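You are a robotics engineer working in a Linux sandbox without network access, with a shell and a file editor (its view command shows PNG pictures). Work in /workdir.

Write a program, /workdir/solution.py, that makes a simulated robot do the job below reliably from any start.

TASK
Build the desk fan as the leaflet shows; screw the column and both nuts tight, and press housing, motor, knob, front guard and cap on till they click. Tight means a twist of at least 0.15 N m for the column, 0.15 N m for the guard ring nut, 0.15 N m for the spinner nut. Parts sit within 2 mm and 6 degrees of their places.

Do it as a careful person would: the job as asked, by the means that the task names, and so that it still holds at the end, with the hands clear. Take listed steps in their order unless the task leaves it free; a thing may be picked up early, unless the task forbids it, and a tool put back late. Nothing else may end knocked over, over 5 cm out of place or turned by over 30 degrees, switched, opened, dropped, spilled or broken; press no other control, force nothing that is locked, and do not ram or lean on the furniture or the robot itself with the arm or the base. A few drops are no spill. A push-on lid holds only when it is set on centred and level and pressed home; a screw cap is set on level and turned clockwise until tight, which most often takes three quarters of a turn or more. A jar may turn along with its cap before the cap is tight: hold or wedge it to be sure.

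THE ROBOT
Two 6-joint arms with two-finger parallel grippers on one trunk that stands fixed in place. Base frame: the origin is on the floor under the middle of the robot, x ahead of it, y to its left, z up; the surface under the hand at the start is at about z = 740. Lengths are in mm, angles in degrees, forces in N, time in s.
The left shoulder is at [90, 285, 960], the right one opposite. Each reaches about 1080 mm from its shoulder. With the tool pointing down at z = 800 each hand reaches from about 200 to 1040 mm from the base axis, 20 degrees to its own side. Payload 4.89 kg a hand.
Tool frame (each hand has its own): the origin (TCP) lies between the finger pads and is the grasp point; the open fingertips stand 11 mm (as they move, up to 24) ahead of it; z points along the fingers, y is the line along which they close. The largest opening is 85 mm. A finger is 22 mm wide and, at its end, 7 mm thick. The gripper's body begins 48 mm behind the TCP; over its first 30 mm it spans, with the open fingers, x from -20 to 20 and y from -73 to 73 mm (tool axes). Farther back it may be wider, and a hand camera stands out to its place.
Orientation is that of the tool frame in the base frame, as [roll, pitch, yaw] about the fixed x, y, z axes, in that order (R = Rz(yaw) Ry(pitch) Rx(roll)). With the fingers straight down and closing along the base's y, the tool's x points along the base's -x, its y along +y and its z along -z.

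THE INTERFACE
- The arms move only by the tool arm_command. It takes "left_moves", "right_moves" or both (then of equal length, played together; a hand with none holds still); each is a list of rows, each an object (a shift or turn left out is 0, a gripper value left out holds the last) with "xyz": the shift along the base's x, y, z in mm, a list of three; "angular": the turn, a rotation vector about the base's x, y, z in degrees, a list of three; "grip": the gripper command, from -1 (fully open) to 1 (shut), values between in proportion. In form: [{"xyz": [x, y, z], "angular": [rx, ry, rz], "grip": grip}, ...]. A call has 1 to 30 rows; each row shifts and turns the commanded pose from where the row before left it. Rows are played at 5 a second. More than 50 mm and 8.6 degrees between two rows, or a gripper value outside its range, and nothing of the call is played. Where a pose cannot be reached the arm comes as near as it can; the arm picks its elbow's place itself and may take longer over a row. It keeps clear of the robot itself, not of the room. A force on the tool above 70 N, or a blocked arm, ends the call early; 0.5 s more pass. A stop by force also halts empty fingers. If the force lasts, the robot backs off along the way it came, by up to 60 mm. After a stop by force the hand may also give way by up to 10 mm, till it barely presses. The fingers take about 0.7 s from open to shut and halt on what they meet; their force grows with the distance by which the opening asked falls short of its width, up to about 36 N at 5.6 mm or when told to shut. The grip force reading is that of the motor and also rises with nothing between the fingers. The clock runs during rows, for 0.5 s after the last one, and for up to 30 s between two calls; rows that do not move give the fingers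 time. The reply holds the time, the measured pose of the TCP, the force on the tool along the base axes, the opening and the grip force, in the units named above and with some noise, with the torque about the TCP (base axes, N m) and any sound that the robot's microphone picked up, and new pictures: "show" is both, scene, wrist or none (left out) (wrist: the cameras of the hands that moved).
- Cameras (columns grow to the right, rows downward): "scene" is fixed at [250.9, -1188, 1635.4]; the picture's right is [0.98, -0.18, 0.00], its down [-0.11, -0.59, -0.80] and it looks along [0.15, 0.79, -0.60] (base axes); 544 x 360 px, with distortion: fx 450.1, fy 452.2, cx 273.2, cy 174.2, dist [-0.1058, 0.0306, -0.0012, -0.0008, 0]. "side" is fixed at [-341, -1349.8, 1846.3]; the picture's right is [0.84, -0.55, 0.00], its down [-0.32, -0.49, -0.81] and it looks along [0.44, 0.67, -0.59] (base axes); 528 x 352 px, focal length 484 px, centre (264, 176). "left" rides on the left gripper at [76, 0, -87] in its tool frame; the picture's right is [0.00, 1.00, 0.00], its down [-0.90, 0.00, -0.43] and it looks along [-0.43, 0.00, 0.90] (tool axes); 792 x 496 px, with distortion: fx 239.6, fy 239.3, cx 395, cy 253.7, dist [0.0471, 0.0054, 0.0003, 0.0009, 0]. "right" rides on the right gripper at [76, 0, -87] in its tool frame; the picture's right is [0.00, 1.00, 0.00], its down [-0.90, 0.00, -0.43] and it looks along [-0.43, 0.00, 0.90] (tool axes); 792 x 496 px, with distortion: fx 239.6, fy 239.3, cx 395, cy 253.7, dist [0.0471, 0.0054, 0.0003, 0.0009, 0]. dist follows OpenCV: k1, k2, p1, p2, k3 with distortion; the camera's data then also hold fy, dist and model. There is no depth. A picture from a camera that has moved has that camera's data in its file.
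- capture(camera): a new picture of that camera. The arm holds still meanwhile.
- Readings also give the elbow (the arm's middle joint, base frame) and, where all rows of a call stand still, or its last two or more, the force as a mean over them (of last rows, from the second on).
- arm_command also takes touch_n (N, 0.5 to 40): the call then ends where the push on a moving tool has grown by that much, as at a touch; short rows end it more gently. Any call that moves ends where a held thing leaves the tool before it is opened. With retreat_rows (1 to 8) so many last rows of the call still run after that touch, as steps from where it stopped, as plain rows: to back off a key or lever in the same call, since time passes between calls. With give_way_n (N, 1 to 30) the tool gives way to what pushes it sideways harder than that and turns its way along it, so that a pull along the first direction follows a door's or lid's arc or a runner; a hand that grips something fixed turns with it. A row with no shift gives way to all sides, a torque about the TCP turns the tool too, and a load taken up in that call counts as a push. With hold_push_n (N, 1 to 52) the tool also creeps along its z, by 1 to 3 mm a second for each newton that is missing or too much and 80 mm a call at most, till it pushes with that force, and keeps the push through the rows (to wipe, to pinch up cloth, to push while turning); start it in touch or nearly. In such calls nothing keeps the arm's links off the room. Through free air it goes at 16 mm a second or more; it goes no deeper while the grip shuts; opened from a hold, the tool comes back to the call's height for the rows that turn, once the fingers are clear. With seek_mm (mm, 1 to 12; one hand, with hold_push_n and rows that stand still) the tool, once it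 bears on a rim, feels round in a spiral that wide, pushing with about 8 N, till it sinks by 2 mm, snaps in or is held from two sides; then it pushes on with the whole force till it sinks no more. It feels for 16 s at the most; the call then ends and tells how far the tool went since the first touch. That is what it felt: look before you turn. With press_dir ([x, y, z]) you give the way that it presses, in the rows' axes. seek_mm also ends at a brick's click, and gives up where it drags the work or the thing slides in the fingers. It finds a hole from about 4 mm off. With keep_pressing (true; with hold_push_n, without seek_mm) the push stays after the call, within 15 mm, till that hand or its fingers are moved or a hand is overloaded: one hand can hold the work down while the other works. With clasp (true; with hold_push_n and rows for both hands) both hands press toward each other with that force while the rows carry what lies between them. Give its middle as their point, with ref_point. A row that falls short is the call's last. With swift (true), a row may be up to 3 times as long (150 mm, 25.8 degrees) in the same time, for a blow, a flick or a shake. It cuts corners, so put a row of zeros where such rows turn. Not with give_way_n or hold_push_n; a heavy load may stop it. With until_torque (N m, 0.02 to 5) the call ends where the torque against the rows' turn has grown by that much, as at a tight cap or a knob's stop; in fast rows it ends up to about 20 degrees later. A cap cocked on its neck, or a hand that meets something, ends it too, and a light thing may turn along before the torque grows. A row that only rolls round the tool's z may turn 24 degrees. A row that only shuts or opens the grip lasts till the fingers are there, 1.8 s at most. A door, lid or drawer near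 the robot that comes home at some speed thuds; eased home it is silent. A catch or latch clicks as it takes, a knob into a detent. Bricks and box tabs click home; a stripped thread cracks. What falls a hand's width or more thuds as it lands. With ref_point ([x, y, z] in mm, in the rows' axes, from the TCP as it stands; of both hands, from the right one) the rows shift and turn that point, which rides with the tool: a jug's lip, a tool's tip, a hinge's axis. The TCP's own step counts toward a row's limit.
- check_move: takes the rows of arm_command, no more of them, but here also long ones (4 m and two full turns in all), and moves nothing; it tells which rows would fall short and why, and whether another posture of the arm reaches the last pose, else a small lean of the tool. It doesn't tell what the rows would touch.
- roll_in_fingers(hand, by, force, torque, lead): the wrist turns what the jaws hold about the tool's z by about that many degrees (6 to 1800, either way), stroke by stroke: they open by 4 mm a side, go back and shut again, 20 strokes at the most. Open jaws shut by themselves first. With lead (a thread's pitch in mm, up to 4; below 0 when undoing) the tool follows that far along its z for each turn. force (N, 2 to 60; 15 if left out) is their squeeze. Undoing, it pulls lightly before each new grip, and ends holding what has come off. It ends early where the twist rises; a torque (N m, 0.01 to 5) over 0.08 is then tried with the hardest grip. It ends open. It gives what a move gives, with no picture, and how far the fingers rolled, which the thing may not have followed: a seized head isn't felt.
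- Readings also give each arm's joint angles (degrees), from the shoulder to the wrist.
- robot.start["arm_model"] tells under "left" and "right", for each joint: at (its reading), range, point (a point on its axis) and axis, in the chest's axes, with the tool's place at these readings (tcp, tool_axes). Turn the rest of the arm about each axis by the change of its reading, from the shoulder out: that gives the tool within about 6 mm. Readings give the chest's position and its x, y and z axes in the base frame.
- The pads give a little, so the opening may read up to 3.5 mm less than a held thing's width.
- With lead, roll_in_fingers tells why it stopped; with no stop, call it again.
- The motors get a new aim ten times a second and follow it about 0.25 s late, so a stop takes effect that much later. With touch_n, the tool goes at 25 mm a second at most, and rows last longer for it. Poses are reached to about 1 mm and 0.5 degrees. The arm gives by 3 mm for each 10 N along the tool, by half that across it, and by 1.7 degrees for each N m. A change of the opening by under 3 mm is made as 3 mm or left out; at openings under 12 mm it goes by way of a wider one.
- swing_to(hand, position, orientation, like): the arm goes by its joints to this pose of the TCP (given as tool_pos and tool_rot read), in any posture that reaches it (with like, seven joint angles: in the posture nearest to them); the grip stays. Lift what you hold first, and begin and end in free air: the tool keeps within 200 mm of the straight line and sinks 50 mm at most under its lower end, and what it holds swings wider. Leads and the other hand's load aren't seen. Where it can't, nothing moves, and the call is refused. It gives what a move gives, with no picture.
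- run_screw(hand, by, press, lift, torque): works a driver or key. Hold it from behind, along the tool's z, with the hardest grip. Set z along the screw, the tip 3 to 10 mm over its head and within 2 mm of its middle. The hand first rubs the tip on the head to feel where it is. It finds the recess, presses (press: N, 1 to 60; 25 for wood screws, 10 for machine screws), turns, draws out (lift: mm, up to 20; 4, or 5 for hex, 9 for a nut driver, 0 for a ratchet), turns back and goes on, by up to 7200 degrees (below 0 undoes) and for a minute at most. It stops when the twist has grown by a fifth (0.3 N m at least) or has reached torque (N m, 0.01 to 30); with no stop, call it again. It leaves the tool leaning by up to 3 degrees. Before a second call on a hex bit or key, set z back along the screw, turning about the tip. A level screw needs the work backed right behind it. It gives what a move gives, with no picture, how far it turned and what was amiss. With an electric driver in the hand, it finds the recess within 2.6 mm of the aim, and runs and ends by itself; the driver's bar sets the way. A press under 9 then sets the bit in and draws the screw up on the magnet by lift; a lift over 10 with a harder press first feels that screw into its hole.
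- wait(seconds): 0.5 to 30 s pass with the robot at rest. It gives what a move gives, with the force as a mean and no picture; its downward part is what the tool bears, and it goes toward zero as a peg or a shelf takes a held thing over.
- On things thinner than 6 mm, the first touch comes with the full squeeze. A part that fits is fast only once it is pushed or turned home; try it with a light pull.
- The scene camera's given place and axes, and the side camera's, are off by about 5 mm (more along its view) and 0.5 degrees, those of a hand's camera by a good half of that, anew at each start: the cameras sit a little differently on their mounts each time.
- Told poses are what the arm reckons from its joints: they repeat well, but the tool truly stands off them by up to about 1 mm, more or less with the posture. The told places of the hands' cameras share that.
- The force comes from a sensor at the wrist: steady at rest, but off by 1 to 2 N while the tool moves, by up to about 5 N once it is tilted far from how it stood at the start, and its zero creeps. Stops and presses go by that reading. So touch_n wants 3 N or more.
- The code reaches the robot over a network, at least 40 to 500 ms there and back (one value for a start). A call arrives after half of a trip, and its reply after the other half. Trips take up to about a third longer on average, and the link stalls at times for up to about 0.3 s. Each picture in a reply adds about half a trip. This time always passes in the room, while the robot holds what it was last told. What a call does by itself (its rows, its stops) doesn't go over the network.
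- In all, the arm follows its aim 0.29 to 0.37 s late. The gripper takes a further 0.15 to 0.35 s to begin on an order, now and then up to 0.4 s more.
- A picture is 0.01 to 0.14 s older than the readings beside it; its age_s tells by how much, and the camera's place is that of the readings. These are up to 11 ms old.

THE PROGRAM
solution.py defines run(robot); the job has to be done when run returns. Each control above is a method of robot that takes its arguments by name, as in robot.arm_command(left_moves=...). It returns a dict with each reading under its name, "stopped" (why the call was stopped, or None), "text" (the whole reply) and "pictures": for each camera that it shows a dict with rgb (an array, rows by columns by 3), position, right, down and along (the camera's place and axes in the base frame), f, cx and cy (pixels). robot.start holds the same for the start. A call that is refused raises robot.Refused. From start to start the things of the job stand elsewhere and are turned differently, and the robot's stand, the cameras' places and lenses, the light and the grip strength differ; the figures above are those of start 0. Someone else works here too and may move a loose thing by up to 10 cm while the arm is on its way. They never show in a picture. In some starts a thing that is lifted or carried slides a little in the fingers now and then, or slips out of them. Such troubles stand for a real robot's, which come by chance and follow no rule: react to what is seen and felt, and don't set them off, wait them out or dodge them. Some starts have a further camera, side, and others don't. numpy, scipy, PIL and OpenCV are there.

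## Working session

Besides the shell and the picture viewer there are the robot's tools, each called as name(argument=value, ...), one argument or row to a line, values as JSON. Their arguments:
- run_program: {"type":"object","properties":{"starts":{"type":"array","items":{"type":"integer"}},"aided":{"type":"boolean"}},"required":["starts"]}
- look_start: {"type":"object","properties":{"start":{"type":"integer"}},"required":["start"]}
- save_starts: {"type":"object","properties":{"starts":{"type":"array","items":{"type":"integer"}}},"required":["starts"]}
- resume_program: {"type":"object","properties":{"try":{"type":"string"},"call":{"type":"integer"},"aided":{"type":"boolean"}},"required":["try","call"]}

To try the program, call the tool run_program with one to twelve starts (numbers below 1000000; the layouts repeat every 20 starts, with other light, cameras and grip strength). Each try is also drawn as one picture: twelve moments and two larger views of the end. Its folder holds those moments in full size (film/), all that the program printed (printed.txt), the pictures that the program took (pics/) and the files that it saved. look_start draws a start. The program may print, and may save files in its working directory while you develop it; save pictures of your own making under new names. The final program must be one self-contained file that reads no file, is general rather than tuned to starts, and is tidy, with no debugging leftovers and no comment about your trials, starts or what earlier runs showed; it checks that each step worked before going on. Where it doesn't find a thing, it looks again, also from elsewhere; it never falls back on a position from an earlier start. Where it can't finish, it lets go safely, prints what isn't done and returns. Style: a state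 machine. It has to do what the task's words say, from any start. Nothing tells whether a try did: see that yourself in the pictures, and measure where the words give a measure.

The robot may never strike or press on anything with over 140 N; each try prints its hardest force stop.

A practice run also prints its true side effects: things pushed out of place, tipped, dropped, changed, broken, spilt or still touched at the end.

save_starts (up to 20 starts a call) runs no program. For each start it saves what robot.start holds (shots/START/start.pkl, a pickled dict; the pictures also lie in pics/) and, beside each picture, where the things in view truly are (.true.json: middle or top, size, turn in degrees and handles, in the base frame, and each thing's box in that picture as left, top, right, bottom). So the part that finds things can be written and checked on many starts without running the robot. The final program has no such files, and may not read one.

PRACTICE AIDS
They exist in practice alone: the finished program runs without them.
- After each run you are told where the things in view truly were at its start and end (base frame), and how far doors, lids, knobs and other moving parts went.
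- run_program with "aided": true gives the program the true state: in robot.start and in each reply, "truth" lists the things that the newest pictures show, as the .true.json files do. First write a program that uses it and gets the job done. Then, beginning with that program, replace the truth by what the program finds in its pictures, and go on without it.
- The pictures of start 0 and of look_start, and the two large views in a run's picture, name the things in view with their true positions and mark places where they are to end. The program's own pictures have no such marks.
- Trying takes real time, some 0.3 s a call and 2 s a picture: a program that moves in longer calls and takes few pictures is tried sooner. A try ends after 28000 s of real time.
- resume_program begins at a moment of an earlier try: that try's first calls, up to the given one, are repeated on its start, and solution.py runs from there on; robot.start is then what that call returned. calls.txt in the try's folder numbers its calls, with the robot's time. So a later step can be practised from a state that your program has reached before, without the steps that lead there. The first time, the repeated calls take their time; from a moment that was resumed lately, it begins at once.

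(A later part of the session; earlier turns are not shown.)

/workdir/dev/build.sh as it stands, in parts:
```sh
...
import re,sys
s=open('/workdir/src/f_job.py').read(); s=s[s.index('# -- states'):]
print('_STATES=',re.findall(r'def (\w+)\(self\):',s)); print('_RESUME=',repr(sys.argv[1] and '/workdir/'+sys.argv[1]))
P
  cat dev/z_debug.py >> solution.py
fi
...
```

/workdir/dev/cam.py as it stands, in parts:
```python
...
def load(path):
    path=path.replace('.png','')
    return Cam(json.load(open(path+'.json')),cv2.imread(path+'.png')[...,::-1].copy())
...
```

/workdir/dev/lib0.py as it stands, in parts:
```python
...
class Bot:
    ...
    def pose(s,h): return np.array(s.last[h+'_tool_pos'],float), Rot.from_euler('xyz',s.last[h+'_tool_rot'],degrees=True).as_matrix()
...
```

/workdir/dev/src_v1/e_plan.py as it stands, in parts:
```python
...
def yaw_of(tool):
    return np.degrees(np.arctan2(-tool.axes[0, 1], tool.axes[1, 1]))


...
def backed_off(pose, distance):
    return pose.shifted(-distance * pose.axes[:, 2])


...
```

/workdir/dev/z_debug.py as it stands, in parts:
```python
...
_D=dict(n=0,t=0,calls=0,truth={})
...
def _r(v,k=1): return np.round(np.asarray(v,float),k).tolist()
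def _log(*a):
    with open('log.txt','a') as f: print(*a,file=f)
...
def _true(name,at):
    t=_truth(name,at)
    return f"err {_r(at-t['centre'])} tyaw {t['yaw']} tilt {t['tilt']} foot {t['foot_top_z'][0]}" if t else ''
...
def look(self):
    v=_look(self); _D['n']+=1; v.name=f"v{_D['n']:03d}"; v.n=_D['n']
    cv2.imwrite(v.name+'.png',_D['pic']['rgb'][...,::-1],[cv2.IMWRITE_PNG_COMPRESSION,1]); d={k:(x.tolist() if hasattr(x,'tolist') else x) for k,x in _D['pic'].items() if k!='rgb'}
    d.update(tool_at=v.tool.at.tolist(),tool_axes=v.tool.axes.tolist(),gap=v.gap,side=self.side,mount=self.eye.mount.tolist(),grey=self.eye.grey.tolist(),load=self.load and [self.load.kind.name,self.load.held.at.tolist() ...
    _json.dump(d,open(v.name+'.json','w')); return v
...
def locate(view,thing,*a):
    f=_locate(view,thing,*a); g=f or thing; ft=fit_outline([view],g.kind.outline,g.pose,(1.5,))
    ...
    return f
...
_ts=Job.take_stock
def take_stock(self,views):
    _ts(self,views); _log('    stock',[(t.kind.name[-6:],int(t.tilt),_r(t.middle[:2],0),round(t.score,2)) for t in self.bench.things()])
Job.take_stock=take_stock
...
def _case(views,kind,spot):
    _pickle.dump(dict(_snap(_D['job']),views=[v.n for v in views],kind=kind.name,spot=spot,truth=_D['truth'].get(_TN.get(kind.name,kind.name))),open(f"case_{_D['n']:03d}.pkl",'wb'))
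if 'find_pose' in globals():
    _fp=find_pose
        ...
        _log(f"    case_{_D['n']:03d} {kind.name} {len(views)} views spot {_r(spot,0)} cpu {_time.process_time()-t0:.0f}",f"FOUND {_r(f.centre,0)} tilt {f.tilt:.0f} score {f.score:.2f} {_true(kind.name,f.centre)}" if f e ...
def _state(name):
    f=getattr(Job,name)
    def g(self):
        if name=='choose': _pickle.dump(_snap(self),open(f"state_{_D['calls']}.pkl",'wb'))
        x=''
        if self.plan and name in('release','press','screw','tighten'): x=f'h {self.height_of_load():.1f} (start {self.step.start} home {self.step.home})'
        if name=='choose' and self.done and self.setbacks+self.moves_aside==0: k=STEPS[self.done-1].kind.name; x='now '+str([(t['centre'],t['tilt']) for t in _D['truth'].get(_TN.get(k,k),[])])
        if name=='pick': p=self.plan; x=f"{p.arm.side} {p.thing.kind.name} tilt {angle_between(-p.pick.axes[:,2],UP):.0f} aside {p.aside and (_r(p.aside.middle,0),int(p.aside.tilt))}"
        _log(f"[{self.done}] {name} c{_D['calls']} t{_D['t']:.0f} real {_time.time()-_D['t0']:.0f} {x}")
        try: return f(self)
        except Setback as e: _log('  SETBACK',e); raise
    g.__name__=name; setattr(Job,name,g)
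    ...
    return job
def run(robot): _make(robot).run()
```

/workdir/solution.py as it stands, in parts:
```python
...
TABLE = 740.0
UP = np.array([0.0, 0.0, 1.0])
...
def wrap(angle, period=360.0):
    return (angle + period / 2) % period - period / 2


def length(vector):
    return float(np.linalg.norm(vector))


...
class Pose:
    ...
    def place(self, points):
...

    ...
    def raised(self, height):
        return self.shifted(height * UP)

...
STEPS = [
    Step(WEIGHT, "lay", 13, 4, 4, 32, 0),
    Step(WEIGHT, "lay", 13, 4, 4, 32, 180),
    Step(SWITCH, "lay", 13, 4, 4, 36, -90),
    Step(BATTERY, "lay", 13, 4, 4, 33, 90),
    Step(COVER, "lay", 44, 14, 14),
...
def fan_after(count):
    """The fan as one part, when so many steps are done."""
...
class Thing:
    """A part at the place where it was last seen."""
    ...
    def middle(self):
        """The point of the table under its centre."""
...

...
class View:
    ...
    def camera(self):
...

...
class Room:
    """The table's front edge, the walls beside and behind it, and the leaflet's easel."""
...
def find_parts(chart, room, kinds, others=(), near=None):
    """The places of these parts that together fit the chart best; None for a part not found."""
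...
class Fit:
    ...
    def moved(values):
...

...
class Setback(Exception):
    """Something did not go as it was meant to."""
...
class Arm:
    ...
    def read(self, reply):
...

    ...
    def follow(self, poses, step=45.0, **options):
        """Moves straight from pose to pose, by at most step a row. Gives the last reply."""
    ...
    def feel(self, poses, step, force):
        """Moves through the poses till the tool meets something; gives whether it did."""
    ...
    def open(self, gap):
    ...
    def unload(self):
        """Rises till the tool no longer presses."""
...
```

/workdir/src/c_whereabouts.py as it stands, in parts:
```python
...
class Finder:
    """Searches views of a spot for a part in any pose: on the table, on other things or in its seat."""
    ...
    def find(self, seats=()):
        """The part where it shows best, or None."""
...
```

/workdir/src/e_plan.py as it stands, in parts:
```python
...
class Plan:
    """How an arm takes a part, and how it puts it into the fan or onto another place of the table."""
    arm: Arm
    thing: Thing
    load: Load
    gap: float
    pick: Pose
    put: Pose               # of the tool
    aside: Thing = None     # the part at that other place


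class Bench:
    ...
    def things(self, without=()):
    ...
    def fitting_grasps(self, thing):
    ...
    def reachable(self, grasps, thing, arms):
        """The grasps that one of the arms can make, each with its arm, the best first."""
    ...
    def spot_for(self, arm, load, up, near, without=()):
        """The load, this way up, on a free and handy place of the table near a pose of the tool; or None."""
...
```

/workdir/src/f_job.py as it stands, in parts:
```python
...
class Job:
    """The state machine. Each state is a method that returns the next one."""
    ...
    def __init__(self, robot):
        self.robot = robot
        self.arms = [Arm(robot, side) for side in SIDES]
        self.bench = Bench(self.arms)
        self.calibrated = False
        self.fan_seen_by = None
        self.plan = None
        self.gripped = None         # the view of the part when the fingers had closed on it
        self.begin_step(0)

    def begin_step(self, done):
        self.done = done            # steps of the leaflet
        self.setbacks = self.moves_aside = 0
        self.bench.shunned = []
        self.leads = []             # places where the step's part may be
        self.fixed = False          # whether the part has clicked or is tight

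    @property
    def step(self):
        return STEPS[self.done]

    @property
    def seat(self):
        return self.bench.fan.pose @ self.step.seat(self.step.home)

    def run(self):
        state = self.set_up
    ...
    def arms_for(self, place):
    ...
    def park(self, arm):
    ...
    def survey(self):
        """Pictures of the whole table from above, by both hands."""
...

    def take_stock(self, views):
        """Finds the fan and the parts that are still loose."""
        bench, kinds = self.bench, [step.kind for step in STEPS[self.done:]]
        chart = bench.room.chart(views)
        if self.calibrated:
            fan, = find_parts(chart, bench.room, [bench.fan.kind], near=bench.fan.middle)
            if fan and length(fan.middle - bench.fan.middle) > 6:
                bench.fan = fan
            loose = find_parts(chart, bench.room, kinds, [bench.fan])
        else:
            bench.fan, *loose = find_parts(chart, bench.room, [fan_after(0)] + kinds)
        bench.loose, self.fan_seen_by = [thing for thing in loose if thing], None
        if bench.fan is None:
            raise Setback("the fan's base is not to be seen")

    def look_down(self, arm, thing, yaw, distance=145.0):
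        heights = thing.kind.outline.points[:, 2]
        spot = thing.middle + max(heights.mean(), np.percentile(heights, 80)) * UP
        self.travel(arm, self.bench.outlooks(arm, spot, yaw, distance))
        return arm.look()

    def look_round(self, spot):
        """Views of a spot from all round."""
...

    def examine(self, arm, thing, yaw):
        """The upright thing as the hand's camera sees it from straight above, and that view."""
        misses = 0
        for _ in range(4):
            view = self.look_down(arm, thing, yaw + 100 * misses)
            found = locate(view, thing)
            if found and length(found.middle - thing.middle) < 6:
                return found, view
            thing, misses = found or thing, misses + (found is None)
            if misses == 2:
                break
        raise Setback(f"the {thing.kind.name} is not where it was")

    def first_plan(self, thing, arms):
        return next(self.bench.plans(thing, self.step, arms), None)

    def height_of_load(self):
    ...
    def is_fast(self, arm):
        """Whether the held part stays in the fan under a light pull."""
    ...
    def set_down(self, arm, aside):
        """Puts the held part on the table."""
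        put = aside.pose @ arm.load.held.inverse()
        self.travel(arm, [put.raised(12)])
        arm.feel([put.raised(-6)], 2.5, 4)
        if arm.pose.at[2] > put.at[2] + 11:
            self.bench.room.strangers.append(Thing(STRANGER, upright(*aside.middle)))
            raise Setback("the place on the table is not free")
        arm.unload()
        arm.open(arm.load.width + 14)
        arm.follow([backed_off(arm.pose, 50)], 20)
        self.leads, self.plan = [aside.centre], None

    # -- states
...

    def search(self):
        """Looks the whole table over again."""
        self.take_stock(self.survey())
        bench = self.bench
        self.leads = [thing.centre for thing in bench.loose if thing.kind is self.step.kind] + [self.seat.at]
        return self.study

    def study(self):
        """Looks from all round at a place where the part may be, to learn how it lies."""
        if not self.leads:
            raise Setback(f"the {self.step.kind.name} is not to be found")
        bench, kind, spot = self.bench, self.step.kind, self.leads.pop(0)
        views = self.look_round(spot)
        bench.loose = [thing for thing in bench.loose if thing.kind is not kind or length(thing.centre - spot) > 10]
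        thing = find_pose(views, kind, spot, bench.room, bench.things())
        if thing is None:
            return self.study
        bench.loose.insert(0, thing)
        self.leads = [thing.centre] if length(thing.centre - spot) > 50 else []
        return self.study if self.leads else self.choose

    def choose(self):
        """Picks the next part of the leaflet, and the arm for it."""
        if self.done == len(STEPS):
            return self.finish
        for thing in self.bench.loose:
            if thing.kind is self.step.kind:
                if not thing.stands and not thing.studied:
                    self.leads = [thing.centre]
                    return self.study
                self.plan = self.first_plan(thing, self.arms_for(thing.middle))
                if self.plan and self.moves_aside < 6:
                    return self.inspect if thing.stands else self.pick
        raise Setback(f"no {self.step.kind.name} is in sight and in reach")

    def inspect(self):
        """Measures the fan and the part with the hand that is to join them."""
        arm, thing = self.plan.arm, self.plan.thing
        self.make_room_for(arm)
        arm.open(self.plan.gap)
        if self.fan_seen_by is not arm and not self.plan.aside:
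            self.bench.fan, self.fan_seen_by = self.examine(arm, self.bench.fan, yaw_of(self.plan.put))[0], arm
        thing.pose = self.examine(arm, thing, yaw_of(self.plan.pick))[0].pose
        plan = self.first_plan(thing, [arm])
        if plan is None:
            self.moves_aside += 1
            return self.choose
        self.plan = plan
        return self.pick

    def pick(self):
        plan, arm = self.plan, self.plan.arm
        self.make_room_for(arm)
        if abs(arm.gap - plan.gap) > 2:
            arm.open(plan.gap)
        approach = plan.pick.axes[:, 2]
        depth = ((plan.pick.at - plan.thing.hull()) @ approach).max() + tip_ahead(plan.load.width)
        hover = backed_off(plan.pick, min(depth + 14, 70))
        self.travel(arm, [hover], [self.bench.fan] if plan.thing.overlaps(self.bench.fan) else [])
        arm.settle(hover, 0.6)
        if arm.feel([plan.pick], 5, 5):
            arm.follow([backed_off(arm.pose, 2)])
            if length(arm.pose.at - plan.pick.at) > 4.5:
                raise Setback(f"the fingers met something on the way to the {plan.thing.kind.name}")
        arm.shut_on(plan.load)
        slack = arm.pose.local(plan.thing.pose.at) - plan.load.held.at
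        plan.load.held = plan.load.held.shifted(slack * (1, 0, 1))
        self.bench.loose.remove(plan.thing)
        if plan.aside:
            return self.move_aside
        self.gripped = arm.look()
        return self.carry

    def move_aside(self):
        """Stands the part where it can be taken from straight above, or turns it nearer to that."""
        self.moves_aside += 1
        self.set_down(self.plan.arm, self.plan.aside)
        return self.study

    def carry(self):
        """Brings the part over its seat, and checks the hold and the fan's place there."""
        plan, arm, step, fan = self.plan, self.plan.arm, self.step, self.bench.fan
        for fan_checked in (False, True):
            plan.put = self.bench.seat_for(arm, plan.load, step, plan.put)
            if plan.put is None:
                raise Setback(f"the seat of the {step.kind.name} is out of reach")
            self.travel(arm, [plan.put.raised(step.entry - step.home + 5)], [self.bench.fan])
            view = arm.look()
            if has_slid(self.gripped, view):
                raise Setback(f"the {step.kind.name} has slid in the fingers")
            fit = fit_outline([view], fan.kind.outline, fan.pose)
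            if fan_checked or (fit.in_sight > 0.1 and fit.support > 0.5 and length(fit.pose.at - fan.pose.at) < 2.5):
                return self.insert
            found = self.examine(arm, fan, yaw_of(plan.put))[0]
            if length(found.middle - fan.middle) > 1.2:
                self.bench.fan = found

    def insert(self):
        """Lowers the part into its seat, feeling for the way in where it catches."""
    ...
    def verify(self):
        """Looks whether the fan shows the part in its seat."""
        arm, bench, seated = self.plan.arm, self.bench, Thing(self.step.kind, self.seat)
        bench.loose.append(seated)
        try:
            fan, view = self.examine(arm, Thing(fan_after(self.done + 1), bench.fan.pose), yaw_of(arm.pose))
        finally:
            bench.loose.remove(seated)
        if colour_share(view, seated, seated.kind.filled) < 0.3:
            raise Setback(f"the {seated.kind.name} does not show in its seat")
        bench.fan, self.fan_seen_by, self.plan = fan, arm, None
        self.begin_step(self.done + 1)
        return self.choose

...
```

```bash
cd /workdir; python3 - <<'E'
p='src/f_job.py'; s=open(p).read()
def rep(a,b,n=1):
    global s
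    assert s.count(a)>=1,a
    s=s.replace(a,b)
def between(a,b,new):
    global s
    i=s.index(a); j=s.index(b,i); s=s[:i]+new+s[j:]
rep('''        self.fan_seen_by = None
        self.plan = None
''','''        self.fan_seen_by = None     # the arm that has measured the fan's place
        self.fan_is_lost = False
        self.plan = None
''')
between("    def begin_step(self","    @property\n    def step",'''    def begin_step(self, done):
        self.done = done            # steps of the leaflet
        self.setbacks = self.moves_aside = 0
        self.bench.shunned = []
        self.fixed = False          # whether the part has clicked or is tight
        self.phantoms = []          # things taken for the part that were not there to grasp
        self.look_for([])

    def look_for(self, leads):
        """Begins a hunt for the step's part at these places."""
        self.leads, self.searched, self.likeliest, self.plan = leads, False, None, None
        return self.study

''')
between("    def take_stock(self","    def look_down",'''    def take_stock(self, views):
        """Finds the fan and the loose parts; gives the latter in the leaflet's order, None for one not seen."""
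        bench, kinds = self.bench, [step.kind for step in STEPS[self.done:]]
        chart = bench.room.chart(views)
        if self.calibrated:
            fan, = find_parts(chart, bench.room, [bench.fan.kind], near=bench.fan.middle)
            if fan and self.fan_is_lost:
                bench.fan = fan
            loose = find_parts(chart, bench.room, kinds, [bench.fan])
        else:
            bench.fan, *loose = find_parts(chart, bench.room, [fan_after(0)] + kinds)
        bench.loose, self.fan_seen_by, self.fan_is_lost = [thing for thing in loose if thing], None, False
        if bench.fan is None:
            raise Setback("the fan's base is not to be seen")
        return loose

''')
between("    def examine(self","    def first_plan",'''    def find_part(self, views, spot):
        """The step's part as the views show it near the spot, or None."""
        seats = [self.seat.raised(rise) for rise in np.linspace(0, self.step.entry - self.step.home, 8)]
        finder = Finder(views, self.step.kind, spot, self.bench.room, self.bench.things() + self.phantoms)
        return finder.find(seats if length((self.seat.at - spot)[:2]) < Finder.RANGE else ())

    def examine(self, arm, thing, yaw):
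        """The upright thing as the hand's camera sees it from straight above, and that view."""
        misses = 0
        for _ in range(4):
            view = self.look_down(arm, thing, yaw + 100 * misses)
            found = locate(view, thing)
            if found and length(found.middle - thing.middle) < 6:
                return found, view
            thing, misses = found or thing, misses + (found is None)
            if misses == 2:
                break
        raise Setback(f"the {thing.kind.name} is not where it was")

    def examine_fan(self, arm, yaw):
        """Measures the fan's place; looks from higher up where it has been moved."""
        bench = self.bench
        try:
            return self.examine(arm, bench.fan, yaw)[0]
        except Setback:
            self.fan_is_lost = True
            found = locate(self.look_down(arm, bench.fan, yaw, 250), bench.fan, 115)
            if found is None:
                raise
        bench.fan = found
        found, self.fan_is_lost = self.examine(arm, found, yaw)[0], False
        return found

    def rise_in_seat(self, thing):
        """How far above its home a part sits in its seat; None if it is elsewhere or askew."""
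        offset = thing.centre - self.seat.place(thing.kind.centre)
        twist = wrap(thing.yaw - Thing(thing.kind, self.seat).yaw, thing.kind.period or 1e-3)
        inside = length(offset[:2]) < 3 and offset[2] < self.step.entry - self.step.home
        return offset[2] if inside and thing.tilt < 9 and abs(twist) < 12 else None

''')
rep("        self.leads, self.plan = [aside.centre], None\n","        return self.look_for([aside.centre])\n")
rep('''        """Puts the held part on the table."""''','''        """Puts the held part on the table, to be studied there."""''')
between("    def search(self","    def inspect(self",'''    def search(self):
        """Looks the whole table over again."""
        bench, views = self.bench, self.survey()
        supposed = self.take_stock(views)[0]
        if supposed:
            bench.loose.remove(supposed)
        found = []
        for x, y in product(np.arange(90, 600, 200), np.arange(100, Room.WIDTH, 205)):
            spot = np.array([bench.room.front + x, bench.room.left - y, TABLE + 15])
            found.append(self.find_part(sorted(views, key=lambda view: length(view.camera().at - spot))[:4], spot))
        self.leads, self.searched = [], True
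        for thing in sorted(filter(None, found), key=lambda thing: -thing.score)[:4]:
            if all(length(thing.centre - lead) > 40 for lead in self.leads):
                self.leads.append(thing.centre)
        self.leads.append(self.seat.at + 15 * UP)
        return self.study

    def study(self):
        """Looks from all round at a place where the part may be, to learn how it lies."""
        if self.leads and not self.fan_is_lost:
            spot = self.leads.pop(0)
            thing = self.find_part(self.look_round(spot), spot)
            if thing and length(thing.centre - spot) > 60:
                thing = self.find_part(self.look_round(thing.centre), thing.centre)
            self.likeliest = max(filter(None, (thing, self.likeliest)), key=lambda thing: thing.score, default=None)
            if thing is None or thing.score < Finder.SURE:
                return self.study
        elif not self.searched:
            return self.search
        if self.likeliest is None:
            raise Setback(f"the {self.step.kind.name} is not to be found")
        self.bench.loose.insert(0, self.likeliest)
        return self.choose

    def choose(self):
        """Picks the next part of the leaflet, and the arm for it."""
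        if self.done == len(STEPS):
            return self.finish
        bench, step = self.bench, self.step
        thing = next((thing for thing in bench.loose if thing.kind is step.kind), None)
        if thing is None:
            return self.look_for([])
        if not thing.stands and not thing.studied:
            bench.loose.remove(thing)
            return self.look_for([thing.centre])
        rise, arms = self.rise_in_seat(thing), self.arms_for(thing.middle)
        if rise is None:
            self.plan = self.first_plan(thing, arms)
        elif rise < 2 and (self.fixed or step.fixing == "lay"):
            bench.loose.remove(thing)
            return self.advance
        else:
            thing.pose = self.seat.raised(rise)
            self.plan = next(bench.plans_in_seat(thing, rise, arms), None) or self.first_plan(thing, arms)
        if self.plan is None or self.moves_aside > 7:
            raise Setback(f"the {step.kind.name} cannot be taken as it lies")
        return self.inspect if thing.stands else self.pick

''')
rep("self.bench.fan, self.fan_seen_by = self.examine(arm, self.bench.fan, yaw_of(self.plan.put))[0], arm","self.bench.fan, self.fan_seen_by = self.examine_fan(arm, yaw_of(self.plan.put)), arm")
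rep("found = self.examine(arm, fan, yaw_of(plan.put))[0]","found = self.examine_fan(arm, yaw_of(plan.put))")
rep('''        self.gripped = arm.look()
        return self.carry
''','''        self.gripped = arm.look()
        return self.insert if plan.in_seat else self.carry
''')
rep('''        self.set_down(self.plan.arm, self.plan.aside)
        return self.study
''','''        return self.set_down(self.plan.arm, self.plan.aside)
''')
between("        bench.fan, self.fan_seen_by, self.plan = fan, arm, None","def run(robot)",'''        bench.fan.pose, self.fan_seen_by = fan.pose, arm
        return self.advance

    def advance(self):
        self.bench.fan = Thing(fan_after(self.done + 1), self.bench.fan.pose)
        self.begin_step(self.done + 1)
        return self.choose

    def recover(self):
        """Frees the hands, and starts to look for the part."""
        reply = self.robot.wait(seconds=1.5)
        for arm in self.arms:
            arm.read(reply)
        if not self.calibrated:
            return self.set_up
        plan, bench, self.fan_seen_by = self.plan, self.bench, None
        if plan is None:
            return self.look_for([])
        arm, part = plan.arm, Thing(plan.load.kind, plan.arm.pose @ plan.load.held)
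        if plan.thing in bench.loose:
            part = plan.thing
            bench.loose.remove(part)
            bench.shunned.append(plan.pick)
            if part.studied and part.score < Finder.SURE and self.setbacks % 3 == 0:
                self.phantoms.append(part)
        over_fan = length(part.middle - bench.fan.middle) < 75
        in_fan = over_fan and not plan.aside and self.height_of_load() < self.step.entry
        if arm.load and not (in_fan and self.step.fixing != "lay" and self.is_fast(arm)):
            if in_fan:
                arm.follow([arm.pose.raised(self.step.entry + 8 - self.height_of_load())], 8)
            aside = bench.spot_for(arm, arm.load, plan.aside.pose.axes[2] if plan.aside else UP, arm.pose)
            if aside is None:
                raise Setback(f"there is no place for the {arm.load.kind.name}")
            return self.set_down(arm, aside)
        arm.unload()
        arm.open(max(plan.load.width + 8, arm.gap))
        if arm.pose.at[2] < self.SURVEY_HEIGHT:
            arm.follow([backed_off(arm.pose, 40)], 10)
        leads = [part.middle + 15 * UP]
        if length(part.middle - bench.fan.middle) < 130:
            leads.insert(0 if over_fan or self.fixed else 1, self.seat.at + 15 * UP)
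        return self.look_for(leads)

    def finish(self):
        """Lets go, takes the hands clear and tells what is not done."""
        for arm in self.arms:
            try:
                if arm.load:
                    arm.feel([arm.pose.raised(TABLE - arm.pose.at[2])], 4, 4)
                    arm.open(arm.gap + 12)
                self.park(arm)
            except (Setback, self.robot.Refused) as setback:
                print(f"the {arm.side} hand stays where it is: {setback}")
        missing = [step.kind.name for step in STEPS[self.done:]]
        print("not fitted: " + ", ".join(missing) if missing else "the fan is built")


''')
open(p,'w').write(s)

p='src/e_plan.py'; s=open(p).read()
rep('''    aside: Thing = None     # the part at that other place
''','''    aside: Thing = None     # the part at that other place
    in_seat: bool = False   # whether it has only to go on from where it is
''')
s+='''
    def plans_in_seat(self, thing, rise, arms):
        """Ways to take hold of a part that sits in its seat but is not home."""
        for arm, grasp in self.reachable(self.fitting_grasps(thing), thing, arms):
            yield Plan(arm, thing, grasp.load, grasp.gap, grasp.pick, grasp.pick.raised(-rise), in_seat=True)
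'''
s=s.replace("\n\n\n    def plans_in_seat","\n\n    def plans_in_seat").rstrip()+"\n\n\n"
open(p,'w').write(s)

p='dev/z_debug.py'; s=open(p).read()
between("if 'find_pose' in globals():","def _state(name)",'''_fp=Job.find_part
def find_part(self,views,spot):
    kind=self.step.kind; near=len(views)!=4 or views[-1].n==_D['n'] and views[0].n==_D['n']-3
    if near: _case(views,kind,spot)
    f=_fp(self,views,spot)
    if near or f: _log(f"    {'case' if near else 'tile'}_{_D['n']:03d} {kind.name} {len(views)} views spot {_r(spot,0)}",f"FOUND {_r(f.centre,0)} t{f.tilt:.0f} score {f.score:.2f} {_true(kind.name,f.centre)}" if f else f"NONE {_true(kind.name,spot)}")
    return f
Job.find_part=find_part
''')
rep("    _ts(self,views); _log('    stock',[(t.kind.name[-6:],int(t.tilt),_r(t.middle[:2],0),round(t.score,2)) for t in self.bench.things()])","    r=_ts(self,views); _log('    stock',[(t.kind.name[-6:],int(t.tilt),_r(t.middle[:2],0),round(t.score,2)) for t in self.bench.things()]); return r")
open(p,'w').write(s)
E
tail -c 300 src/c_whereabouts.py | cat -A | tail -3; printf '\n\n' >> src/c_whereabouts.py; dev/build.sh; python3 -m pyflakes solution.py 2>&1 | head; cat dev/kin.py | head -50
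```

```text
            if scores[0] > 0.85 * thing.score:$
                thing.pose = poses[0]$
        return thing if thing.score > self.POSSIBLE else None$
python3.13: No module named pyflakes
# kinematic dry run of the planner over the layouts
import os; os.environ['OMP_NUM_THREADS']='1'; os.environ['OPENBLAS_NUM_THREADS']='1'
from off import *
from multiprocessing import Pool
import traceback
cv2.setNumThreads(1)
class R:
    Refused=type('Refused',(Exception,),{})
def found(k):
    f=f'/tmp/found{k}.pkl'
    if not os.path.exists(f):
        eyes,V,room=survey(k); F=find_parts(room.chart(V),room,KINDS); pickle.dump((room.front,room.left,room.easel,[s.pose for s in room.strangers],[t.pose for t in F]),open(f,'wb'))
    a,b,c,d,F=pickle.load(open(f,'rb')); return Room(a,b,c,220.,[Thing(STRANGER,p) for p in d]),[Thing(kd,p) for kd,p in zip(KINDS,F)]
def send(self,rows,**o):
    J=self.job
    for r in rows:
        if 'grip' in r: self.gap=(1-r['grip'])*42.5
        p=Pose(self.pose.at+r.get('xyz',0),turn(r.get('angular',[0,0,0]))@self.pose.axes)
        if length(r.get('xyz',[0]))>50 or length(r.get('angular',[0]))>8.6: J.o+=' ROW!'
        j=self.solve(p,spare=-1)
        if j is None or abs(j-self.joints).max()>90: J.o+=' IK!'
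        else: self.joints=j
        if self.load:
            J.tl+=0.2*(1.5 if 'touch_n' in o else 1); h=(p@self.load.held).place(self.load.kind.hull)[:,2].min()-TABLE
            if length((p.at-J.bench.fan.middle)[:2])>60+J.step.kind.reach: J.hs.append(h)
        if J.chk and J.bench.room:
            c=J.bench.clearance(hand_at(p,self.gap,self.load),J.chk[1:],False)
            if c<-1 and not J.hit: J.hit=1; J.o+=f' HIT{c:.0f}'
        self.pose=p
    J.t+=0.2*len(rows)+0.8
    return dict(stopped=None)
Arm.send=send; Arm.look=lambda s:None
def shut_on(s,load): s.gap=load.width; s.load=load
Arm.shut_on=shut_on
S.has_slid=lambda a,b:False; S.locate=lambda v,t,*a:Thing(t.kind,t.pose); S.colour_share=lambda *a:1
S.fit_outline=lambda v,o,p,*a,**k:Fit(p,1,1)
class J(Job):
    def travel(s,arm,goal,into=()):
        s.chk=[1,*into]; t=time.time(); Job.travel(s,arm,goal,into); s.chk=None; s.hit=0; s.slow=max(s.slow,time.time()-t)
    def study(s):
        spot=s.leads.pop(0); th=s.truth if s.truth else min([t for t in s.bench.loose if t.kind is s.step.kind],key=lambda t:length(t.centre-spot)); s.truth=None
        if th not in s.bench.loose: s.bench.loose.insert(0,th)
        s.o+=f'v{len(s.look_round(spot))}'; th.studied=True; return s.choose
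    def pick(s):
        p=s.plan; tl=angle_between(-p.pick.axes[:,2],UP); s.o+=p.arm.side[0].upper()+(f'{tl:.0f}' if tl>1 else '')+('>' if p.aside else ''); s.truth=p.aside; return Job.pick(s)
    def insert(s):
        s.plan.arm.follow([s.plan.put]); return s.release
    def first_plan(s,*a):
        t=time.time(); p=Job.first_plan(s,*a); s.slowp=max(s.slowp,time.time()-t); return p
    def verify(s): r=Job.verify(s); s.o+=' '; return r
```

run_program(
  starts=[0,1,2,3,4,9],
  aided=true,
)

```text
start 0: the program ran to its end; ended at 1537 s after 763 calls; force stops 0; side effects: none; picture: runs/025_start0/film.png
truly, at the start (base frame, mm): desk fan base middle [450.0, -33.0, 769.0], turned -89.0 degrees; ballast weight middle [339.0, -62.0, 751.0], turned 157.0 degrees; ballast weight middle [302.0, 280.0, 751.0], turned 162.0 degrees; battery pack middle [628.0, 326.0, 751.0], turned -106.0 degrees; speed switch middle [350.0, 250.0, 759.0], turned -135.0 degrees; base cover middle [432.0, 127.0, 755.0], turned 163.0 degrees; rear guard middle [502.0, 337.0, 760.0], turned -94.0 degrees; propeller middle [522.0, -201.0, 752.0], turned 94.0 degrees; column middle [327.0, 384.0, 754.0], turned 167.0 degrees; speed knob middle [560.0, 62.0, 747.0], turned -107.0 degrees; motor housing middle [370.0, -206.0, 770.0], turned -90.0 degrees; desk fan motor middle [281.0, -158.0, 754.0], turned 111.0 degrees; guard ring nut middle [343.0, -291.0, 746.0], turned -89.0 degrees; spinner nut middle [303.0, -401.0, 749.0], turned -116.0 degrees; front guard middle [510.0, -405.0, 767.0], turned -61.0 degrees; hub cap middle [582.0, -58.0, 747.0], turned -85.0 degrees
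truly, at the end (base frame, mm): desk fan base middle [453.0, -28.0, 769.0], turned -91.0 degrees; ballast weight middle [453.0, 4.0, 755.0], turned 89.0 degrees; battery pack middle [486.0, -28.0, 755.0], turned 89.0 degrees; base cover middle [453.0, -28.0, 769.0], turned -92.0 degrees; rear guard middle [453.0, -27.0, 904.0], turned -134.0 degrees; propeller middle [451.0, -28.0, 924.0], turned 105.0 degrees; column middle [453.0, -28.0, 817.0], turned -173.0 degrees; speed knob middle [417.0, -27.0, 782.0], turned -48.0 degrees; motor housing middle [453.0, -28.0, 869.0], turned -77.0 degrees; desk fan motor middle [453.0, -28.0, 910.0], turned -62.0 degrees; guard ring nut middle [453.0, -28.0, 893.0], turned -88.0 degrees; spinner nut middle [453.0, -28.0, 945.0], turned -133.0 degrees; front guard middle [453.0, -27.0, 945.0], turned -21.0 degrees; hub cap middle [453.0, -27.0, 970.0], turned -60.0 degrees
pick: the fingers did not close on the ballast weight
carry: the ballast weight has slid in the fingers
pick: the fingers did not close on the motor
study: the arm does not get to its place
the fan is built

start 1: the program ran to its end; ended at 1301 s after 644 calls; force stops 0; side effects: none; picture: runs/025_start1/film.png
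truly, at the start (base frame, mm): desk fan base middle [701.0, 28.0, 769.0], turned -95.0 degrees; ballast weight middle [764.0, -129.0, 751.0], turned 37.0 degrees; ballast weight middle [642.0, 143.0, 751.0], turned 68.0 degrees; battery pack middle [678.0, 192.0, 751.0], turned 8.0 degrees; speed switch middle [901.0, 126.0, 759.0], turned -167.0 degrees; base cover middle [803.0, 183.0, 755.0], turned -94.0 degrees; rear guard middle [843.0, 384.0, 760.0], turned -101.0 degrees; propeller middle [870.0, -145.0, 752.0], turned 180.0 degrees; column middle [637.0, 376.0, 773.0], turned -112.0 degrees; speed knob middle [915.0, 58.0, 747.0], turned -88.0 degrees; motor housing middle [675.0, -122.0, 770.0], turned -69.0 degrees; desk fan motor middle [598.0, -94.0, 778.0], turned -62.0 degrees; guard ring nut middle [604.0, -258.0, 746.0], turned -97.0 degrees; spinner nut middle [641.0, -328.0, 749.0], turned -133.0 degrees; front guard middle [782.0, -297.0, 767.0], turned -87.0 degrees; hub cap middle [902.0, -31.0, 747.0], turned -93.0 degrees
truly, at the end (base frame, mm): desk fan base middle [702.0, 27.0, 769.0], turned -98.0 degrees; ballast weight middle [697.0, -5.0, 755.0], turned -98.0 degrees; ballast weight middle [707.0, 59.0, 755.0], turned 82.0 degrees; battery pack middle [735.0, 21.0, 755.0], turned -98.0 degrees; speed switch middle [666.0, 33.0, 763.0], turned -8.0 degrees; base cover middle [702.0, 26.0, 769.0], turned -99.0 degrees; rear guard middle [702.0, 27.0, 904.0], turned -128.0 degrees; propeller middle [701.0, 25.0, 924.0], turned 172.0 degrees; column middle [702.0, 27.0, 817.0], turned -166.0 degrees; speed knob middle [666.0, 33.0, 782.0], turned -161.0 degrees; motor housing middle [702.0, 27.0, 869.0], turned -69.0 degrees;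 desk fan motor middle [702.0, 27.0, 910.0], turned -62.0 degrees; guard ring nut middle [702.0, 27.0, 893.0], turned -85.0 degrees; spinner nut middle [702.0, 27.0, 945.0], turned -144.0 degrees; front guard middle [702.0, 27.0, 945.0], turned -61.0 degrees; hub cap middle [702.0, 27.0, 970.0], turned -57.0 degrees
carry: the motor slipped out of the fingers
pick: the fingers did not close on the rear guard
carry: the front guard slipped out of the fingers
the fan is built

start 2: the program ran to its end; ended at 1208 s after 572 calls; force stops 0; side effects: none; picture: runs/025_start2/film.png
truly, at the start (base frame, mm): desk fan base middle [649.0, -10.0, 769.0], turned -82.0 degrees; ballast weight middle [559.0, 289.0, 751.0], turned 79.0 degrees; ballast weight middle [590.0, 101.0, 751.0], turned 131.0 degrees; battery pack middle [666.0, 387.0, 751.0], turned -70.0 degrees; speed switch middle [525.0, 67.0, 759.0], turned 105.0 degrees; base cover middle [706.0, 144.0, 755.0], turned -89.0 degrees; rear guard middle [785.0, 332.0, 760.0], turned -95.0 degrees; propeller middle [672.0, -194.0, 752.0], turned 122.0 degrees; column middle [642.0, 300.0, 754.0], turned 143.0 degrees; speed knob middle [759.0, 33.0, 747.0], turned -86.0 degrees; motor housing middle [525.0, -88.0, 770.0], turned -67.0 degrees; desk fan motor middle [472.0, -223.0, 778.0], turned -60.0 degrees; guard ring nut middle [534.0, -328.0, 746.0], turned -101.0 degrees; spinner nut middle [547.0, -398.0, 749.0], turned -75.0 degrees; front guard middle [708.0, -386.0, 767.0], turned -113.0 degrees; hub cap middle [769.0, -61.0, 747.0], turned -86.0 degrees
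truly, at the end (base frame, mm): desk fan base middle [657.0, -6.0, 769.0], turned -79.0 degrees; ballast weight middle [663.0, -37.0, 755.0], turned -79.0 degrees; ballast weight middle [651.0, 26.0, 755.0], turned 101.0 degrees; battery pack middle [690.0, 0.0, 755.0], turned -79.0 degrees; speed switch middle [622.0, -13.0, 763.0], turned -79.0 degrees; base cover middle [657.0, -6.0, 769.0], turned -79.0 degrees; rear guard middle [657.0, -5.0, 904.0], turned -131.0 degrees; propeller middle [655.0, -6.0, 924.0], turned 120.0 degrees; column middle [657.0, -6.0, 817.0], turned -150.0 degrees; speed knob middle [622.0, -13.0, 782.0], turned -43.0 degrees; motor housing middle [657.0, -6.0, 869.0], turned -65.0 degrees; desk fan motor middle [657.0, -6.0, 910.0], turned -44.0 degrees; guard ring nut middle [657.0, -6.0, 893.0], turned -83.0 degrees; spinner nut middle [657.0, -6.0, 945.0], turned -60.0 degrees; front guard middle [657.0, -5.0, 945.0], turned -82.0 degrees; hub cap middle [657.0, -5.0, 970.0], turned -72.0 degrees
the fan is built

start 3: the program ran to its end; ended at 1639 s after 731 calls; force stops 0; side effects: none; picture: runs/025_start3/film.png
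truly, at the start (base frame, mm): desk fan base middle [549.0, 34.0, 769.0], turned -14.0 degrees; ballast weight middle [491.0, 219.0, 751.0], turned -168.0 degrees; ballast weight middle [635.0, 438.0, 751.0], turned 157.0 degrees; battery pack middle [678.0, 324.0, 751.0], turned -150.0 degrees; speed switch middle [542.0, 235.0, 759.0], turned -21.0 degrees; base cover middle [724.0, 126.0, 755.0], turned 175.0 degrees; rear guard middle [795.0, 337.0, 760.0], turned -94.0 degrees; propeller middle [743.0, -171.0, 752.0], turned -31.0 degrees; column middle [495.0, 374.0, 754.0], turned 150.0 degrees; speed knob middle [768.0, -14.0, 747.0], turned -102.0 degrees; motor housing middle [566.0, -141.0, 770.0], turned -84.0 degrees; desk fan motor middle [482.0, -163.0, 778.0], turned -53.0 degrees; guard ring nut middle [489.0, -327.0, 746.0], turned -151.0 degrees; spinner nut middle [518.0, -421.0, 749.0], turned -117.0 degrees; front guard middle [718.0, -402.0, 767.0], turned -117.0 degrees; hub cap middle [699.0, 18.0, 747.0], turned -94.0 degrees
truly, at the end (base frame, mm): desk fan base middle [583.0, -47.0, 769.0], turned -15.0 degrees; ballast weight middle [614.0, -55.0, 755.0], turned 164.0 degrees; ballast weight middle [552.0, -39.0, 755.0], turned 165.0 degrees; battery pack middle [591.0, -15.0, 755.0], turned 165.0 degrees; speed switch middle [573.0, -81.0, 763.0], turned 165.0 degrees; base cover middle [583.0, -47.0, 769.0], turned -18.0 degrees; rear guard middle [582.0, -47.0, 904.0], turned -138.0 degrees; propeller middle [584.0, -46.0, 924.0], turned -30.0 degrees; column middle [583.0, -47.0, 817.0], turned -22.0 degrees; speed knob middle [573.0, -81.0, 782.0], turned -34.0 degrees; motor housing middle [583.0, -47.0, 869.0], turned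 -85.0 degrees; desk fan motor middle [583.0, -47.0, 910.0], turned -57.0 degrees; guard ring nut middle [583.0, -47.0, 893.0], turned -142.0 degrees; spinner nut middle [583.0, -47.0, 945.0], turned -113.0 degrees; front guard middle [582.0, -47.0, 945.0], turned -88.0 degrees; hub cap middle [582.0, -47.0, 970.0], turned -113.0 degrees
set_up: the fan's base is not where it was
insert: the speed knob does not go into its seat
carry: the rear guard has slid in the fingers
the fan is built

start 4: the program ran to its end; ended at 2223 s after 971 calls; force stops 0; side effects: none; picture: runs/025_start4/film.png
truly, at the start (base frame, mm): desk fan base middle [637.0, -18.0, 769.0], turned -91.0 degrees; ballast weight middle [474.0, 297.0, 751.0], turned 77.0 degrees; ballast weight middle [530.0, 120.0, 751.0], turned 151.0 degrees; battery pack middle [604.0, 383.0, 751.0], turned 21.0 degrees; speed switch middle [539.0, 29.0, 759.0], turned 152.0 degrees; base cover middle [686.0, 142.0, 755.0], turned -98.0 degrees; rear guard middle [739.0, 364.0, 760.0], turned -71.0 degrees; propeller middle [750.0, -171.0, 752.0], turned 162.0 degrees; column middle [544.0, 350.0, 754.0], turned -96.0 degrees; speed knob middle [738.0, -31.0, 747.0], turned -96.0 degrees; motor housing middle [523.0, -150.0, 770.0], turned -142.0 degrees; desk fan motor middle [644.0, -216.0, 778.0], turned -111.0 degrees; guard ring nut middle [557.0, -288.0, 746.0], turned -74.0 degrees; spinner nut middle [476.0, -292.0, 749.0], turned -121.0 degrees; front guard middle [774.0, -370.0, 767.0], turned -147.0 degrees; hub cap middle [799.0, -33.0, 747.0], turned -80.0 degrees
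truly, at the end (base frame, mm): desk fan base middle [637.0, -18.0, 769.0], turned -116.0 degrees; ballast weight middle [624.0, -47.0, 755.0], turned -116.0 degrees; ballast weight middle [651.0, 10.0, 755.0], turned 65.0 degrees; battery pack middle [667.0, -33.0, 755.0], turned -115.0 degrees; speed switch middle [605.0, -3.0, 763.0], turned -115.0 degrees; base cover middle [637.0, -19.0, 769.0], turned -116.0 degrees; rear guard middle [615.0, 180.0, 760.0], turned 102.0 degrees; propeller middle [750.0, -171.0, 752.0], turned 162.0 degrees; column middle [637.0, -18.0, 817.0], turned 109.0 degrees; speed knob middle [605.0, -3.0, 782.0], turned -123.0 degrees; motor housing middle [637.0, -18.0, 869.0], turned -165.0 degrees; desk fan motor middle [637.0, -18.0, 910.0], turned -136.0 degrees; guard ring nut middle [637.0, -18.0, 893.0], turned -21.0 degrees; spinner nut middle [476.0, -292.0, 749.0], turned -121.0 degrees; front guard middle [774.0, -370.0, 767.0], turned -147.0 degrees; hub cap middle [799.0, -33.0, 747.0], turned -80.0 degrees
inspect: the base cover is not where it was
carry: the column has slid in the fingers
carry: the rear guard has slid in the fingers
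carry: the rear guard has slid in the fingers
carry: the rear guard slipped out of the fingers
insert: the rear guard slipped out of the fingers
carry: something is in the way
inspect: the fan is not where it was
screw: the guard ring nut does not run down its thread
choose: the guard ring nut cannot be taken as it lies
choose: the guard ring nut cannot be taken as it lies
choose: the guard ring nut cannot be taken as it lies
choose: the guard ring nut cannot be taken as it lies
choose: the guard ring nut cannot be taken as it lies
choose: the guard ring nut cannot be taken as it lies
choose: the guard ring nut cannot be taken as it lies
not fitted: guard ring nut, propeller, spinner nut, front guard, hub cap

start 9: the program ran to its end; ended at 1950 s after 890 calls; force stops 0; side effects: none; picture: runs/025_start9/film.png
truly, at the start (base frame, mm): desk fan base middle [580.0, 12.0, 769.0], turned 155.0 degrees; ballast weight middle [722.0, -59.0, 751.0], turned 14.0 degrees; ballast weight middle [753.0, 2.0, 751.0], turned -90.0 degrees; battery pack middle [640.0, 176.0, 751.0], turned -145.0 degrees; speed switch middle [690.0, 336.0, 759.0], turned 14.0 degrees; base cover middle [828.0, 127.0, 755.0], turned 66.0 degrees; rear guard middle [895.0, 345.0, 760.0], turned -73.0 degrees; propeller middle [850.0, -177.0, 752.0], turned 10.0 degrees; column middle [755.0, 371.0, 754.0], turned -110.0 degrees; speed knob middle [895.0, -16.0, 747.0], turned -155.0 degrees; motor housing middle [628.0, -131.0, 770.0], turned -93.0 degrees; desk fan motor middle [654.0, -228.0, 754.0], turned -151.0 degrees; guard ring nut middle [625.0, -310.0, 746.0], turned -83.0 degrees; spinner nut middle [578.0, -248.0, 749.0], turned -44.0 degrees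; front guard middle [861.0, -372.0, 767.0], turned -66.0 degrees; hub cap middle [881.0, -73.0, 747.0], turned 96.0 degrees
truly, at the end (base frame, mm): desk fan base middle [583.0, 13.0, 769.0], turned 160.0 degrees; ballast weight middle [554.0, 24.0, 755.0], turned 160.0 degrees; ballast weight middle [613.0, 2.0, 755.0], turned -20.0 degrees; battery pack middle [572.0, -17.0, 755.0], turned -20.0 degrees; speed switch middle [595.0, 47.0, 763.0], turned 70.0 degrees; base cover middle [583.0, 13.0, 769.0], turned 160.0 degrees; rear guard middle [583.0, 13.0, 904.0], turned -106.0 degrees; propeller middle [583.0, 15.0, 924.0], turned 17.0 degrees; column middle [583.0, 13.0, 817.0], turned 135.0 degrees; speed knob middle [595.0, 47.0, 782.0], turned 178.0 degrees; motor housing middle [583.0, 13.0, 869.0], turned -75.0 degrees; desk fan motor middle [583.0, 13.0, 910.0], turned 147.0 degrees; guard ring nut middle [583.0, 13.0, 893.0], turned -60.0 degrees; spinner nut middle [583.0, 13.0, 945.0], turned -36.0 degrees; front guard middle [734.0, 87.0, 767.0], turned -32.0 degrees; hub cap middle [881.0, -73.0, 747.0], turned 96.0 degrees
carry: the ballast weight slipped out of the fingers
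insert: the front guard does not go into its seat
recover: the front guard slipped out of the fingers
pick: the fingers did not close on the front guard
pick: the fingers did not close on the front guard
pick: the fingers did not close on the front guard
pick: the fingers did not close on the front guard
pick: the fingers did not close on the front guard
pick: the fingers did not close on the front guard
pick: the fingers did not close on the front guard
pick: the fingers did not close on the front guard
not fitted: front guard, hub cap
```

```bash
cd /workdir; cat > dev/ctx.sh <<'E'
#!/bin/bash
# ctx.sh run regex before after [nth] : log context round a match
n=$(grep -nE "$2" /workdir/runs/$1/log.txt | sed -n "${5:-1}p" | cut -d: -f1)
sed -n "$((n-$3>0?n-$3:1)),$((n+$4))p" /workdir/runs/$1/log.txt | sed -E "s/^ +//; s/ tilt 0//; s/, /,/g; s/ foot 740.0//; s/stopped in row ([0-9]+) \([a-z]+ hand\): (.{22}).*/stop\1 \2/; s/'//g; s/ real [0-9]+//; s/ \{\}//; s/(\.[0-9]) *([0-9]*)\]/\1]/g" | ([ -z "$R" ] && sed -E 's/ r\[[^]]*\]//; s/ T\[[^]]*\]//' || cat) | cut -c1-${W:-160}
E
chmod +x dev/ctx.sh; dev/ctx.sh 025_start0 "did not close" 9 7; echo; dev/ctx.sh 025_start0 "did not close" 8 14 2; echo; dev/ctx.sh 025_start1 "did not close" 9 8
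```

```text
[1] inspect c82 t164 
c83 r 1x p[448.5,44.5,817.5] F[0.6,0.0,0.1] g32.4
v030 locate ballast weight ok at [340.2,-55.2] yaw 156.8 moved 14.7 sup 0.67 sight 1.00 col 1.00/1.00 err [1.2,6.8,0.0] tyaw 157.0
v031 locate ballast weight ok at [338.2,-60.0] yaw 156.9 moved 5.2 sup 0.98 sight 1.00 col 1.00/1.00 err [-0.8,2.0,0.0] tyaw 157.0
[1] pick c87 t170 right ballast weight aside None
c88 r 1x p[365.7,16.8,819.4] F[0.0,-0.4,0.6] g72.4
c94 r 5x {touch_n: 5} p[341.0,-60.6,772.3] F[0.3,0.0,0.5] g72.4
c95 r 1x p[341.0,-60.6,772.4] F[-0.1,0.0,0.4] g0.0
c96 r 1x p[341.0,-60.6,772.4] F[-0.3,0.1,0.2] g64.4
SETBACK the fingers did not close on the ballast weight
[1] recover c96 t185 
c98 r 1x p[341.0,-60.6,772.4] F[-0.1,0.1,0.6] g64.4
[1] study c99 t190 
c100 r 1x p[341.0,-61.0,812.5] F[0.1,-0.1,0.2] g85.2
case_036 ballast weight 5 views spot [338.0,-60.0,755.0] FOUND [390.0,-129.0,751.0] t0 score 1.03 err [-0.4,2.2,0.0] tyaw 154.0
c111 r 1x p[337.6,-43.6,850.8] F[-0.2,-0.5,0.7] g85.2
case_041 ballast weight 5 views spot [390.0,-129.0,751.0] FOUND [390.0,-130.0,751.0] t0 score 0.96 err [-0.0,1.4,0.0] tyaw 154.0

[8] inspect c409 t800 
c411 l 1x p[430.9,370.5,1199.6] F[0.1,-0.1,-0.4] g44.4
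v105 locate fan ok at [451.1,-30.3] yaw -95.3 moved 1.0 sup 0.98 sight 1.00 col 0.99/0.00 err [0.1,0.7,50.5] tyaw -89.0
v106 locate motor ok at [306.5,-397.6] yaw -0.0 moved 2.3 sup 0.50 sight 1.00 col 0.68/0.00 err [25.5,-239.6,24.0] tyaw 111.0 tilt 90
[8] pick c415 t814 left motor aside None
c417 l 13x {touch_n: 5} p[306.7,-397.4,793.6] F[-0.4,-0.2,0.1] g44.4
c418 l 1x p[306.8,-397.5,793.5] F[-0.1,-0.2,0.0] g0.0
c419 l 1x p[306.8,-397.5,793.5] F[-0.4,0.0,-0.1] g36.0
SETBACK the fingers did not close on the motor
[8] recover c419 t822 
c421 l 1x p[306.8,-397.5,793.5] F[-0.4,-0.1,0.0] g36.0
[8] study c422 t826 
c423 r 1x p[430.1,-369.7,1199.7] F[0.5,-0.8,0.2] g85.2
c429 r 16x p[285.7,-394.7,871.8] F[0.7,0.4,0.5] g85.2 right hand out of reach,approached as far as the arm can: row 12 (row 12: the arm would meet the robots bo
SETBACK the arm does not get to its place
[8] recover c429 t846 
[8] study c430 t848 
[8] search c430 t848 
c432 l 1x p[429.4,370.4,1199.4] F[0.0,-0.1,-0.5] g85.2
c446 r 1x p[429.6,-369.4,1199.7] F[0.2,0.2,0.5] g85.2
stock [(fan,0,[451.0,-30.0],np.float64(1.97)),(motor,89,[292.0,-154.0],0.11),( guard,0,[502.0,338.0],0.77),(ng nut,0,[344.0,-290.0],0.72),(peller,0,[524.0,-200.
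tile_120 motor 4 views spot [338.0,492.0,755.0] FOUND [444.0,378.0,760.0] t79 score 0.40 err [163.2,536.0,5.9] tyaw 111.0 tilt 90
tile_120 motor 4 views spot [338.0,288.0,755.0] FOUND [437.0,320.0,763.0] t89 score 0.39 err [155.9,478.3,8.6] tyaw 111.0 tilt 90

[9] choose c336 t649 now [([702.0,26.0,910.0],0)]
[9] inspect c336 t649 
c338 l 1x p[430.2,369.3,1201.5] F[0.1,0.7,-0.5] g23.2
v081 locate fan ok at [701.7,25.4] yaw -94.7 moved 0.9 sup 0.90 sight 1.00 col 0.99/0.00 err [-0.3,-0.6,75.0] tyaw -97.0
v082 locate rear guard ok at [843.0,384.1] yaw 3.9 moved 1.1 sup 0.97 sight 0.88 col 0.83/0.00 err [0.0,0.1,0.0] tyaw -101.0
[9] pick c342 t666 left rear guard aside None
c344 l 5x {touch_n: 5} p[838.5,454.4,795.7] F[0.0,0.5,0.2] g23.2
c345 l 1x p[838.4,454.3,795.8] F[0.1,0.4,0.3] g0.0
c346 l 1x p[838.4,454.3,796.0] F[-0.1,0.7,0.1] g14.9
SETBACK the fingers did not close on the rear guard
[9] recover c346 t673 
c348 l 1x p[838.4,454.3,795.9] F[0.2,0.6,0.5] g14.9
[9] study c349 t678 
c350 l 1x p[838.0,454.2,836.0] F[0.7,-0.1,-0.8] g85.2
case_087 rear guard 5 views spot [843.0,384.0,755.0] FOUND [845.0,374.0,760.0] t0 score 0.84 err [-0.1,0.1,0.0] tyaw -98.0
[9] choose c360 t701 
[9] inspect c360 t701 
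c361 l 1x p[856.8,394.3,851.2] F[-0.3,0.6,-1.0] g22.9
```

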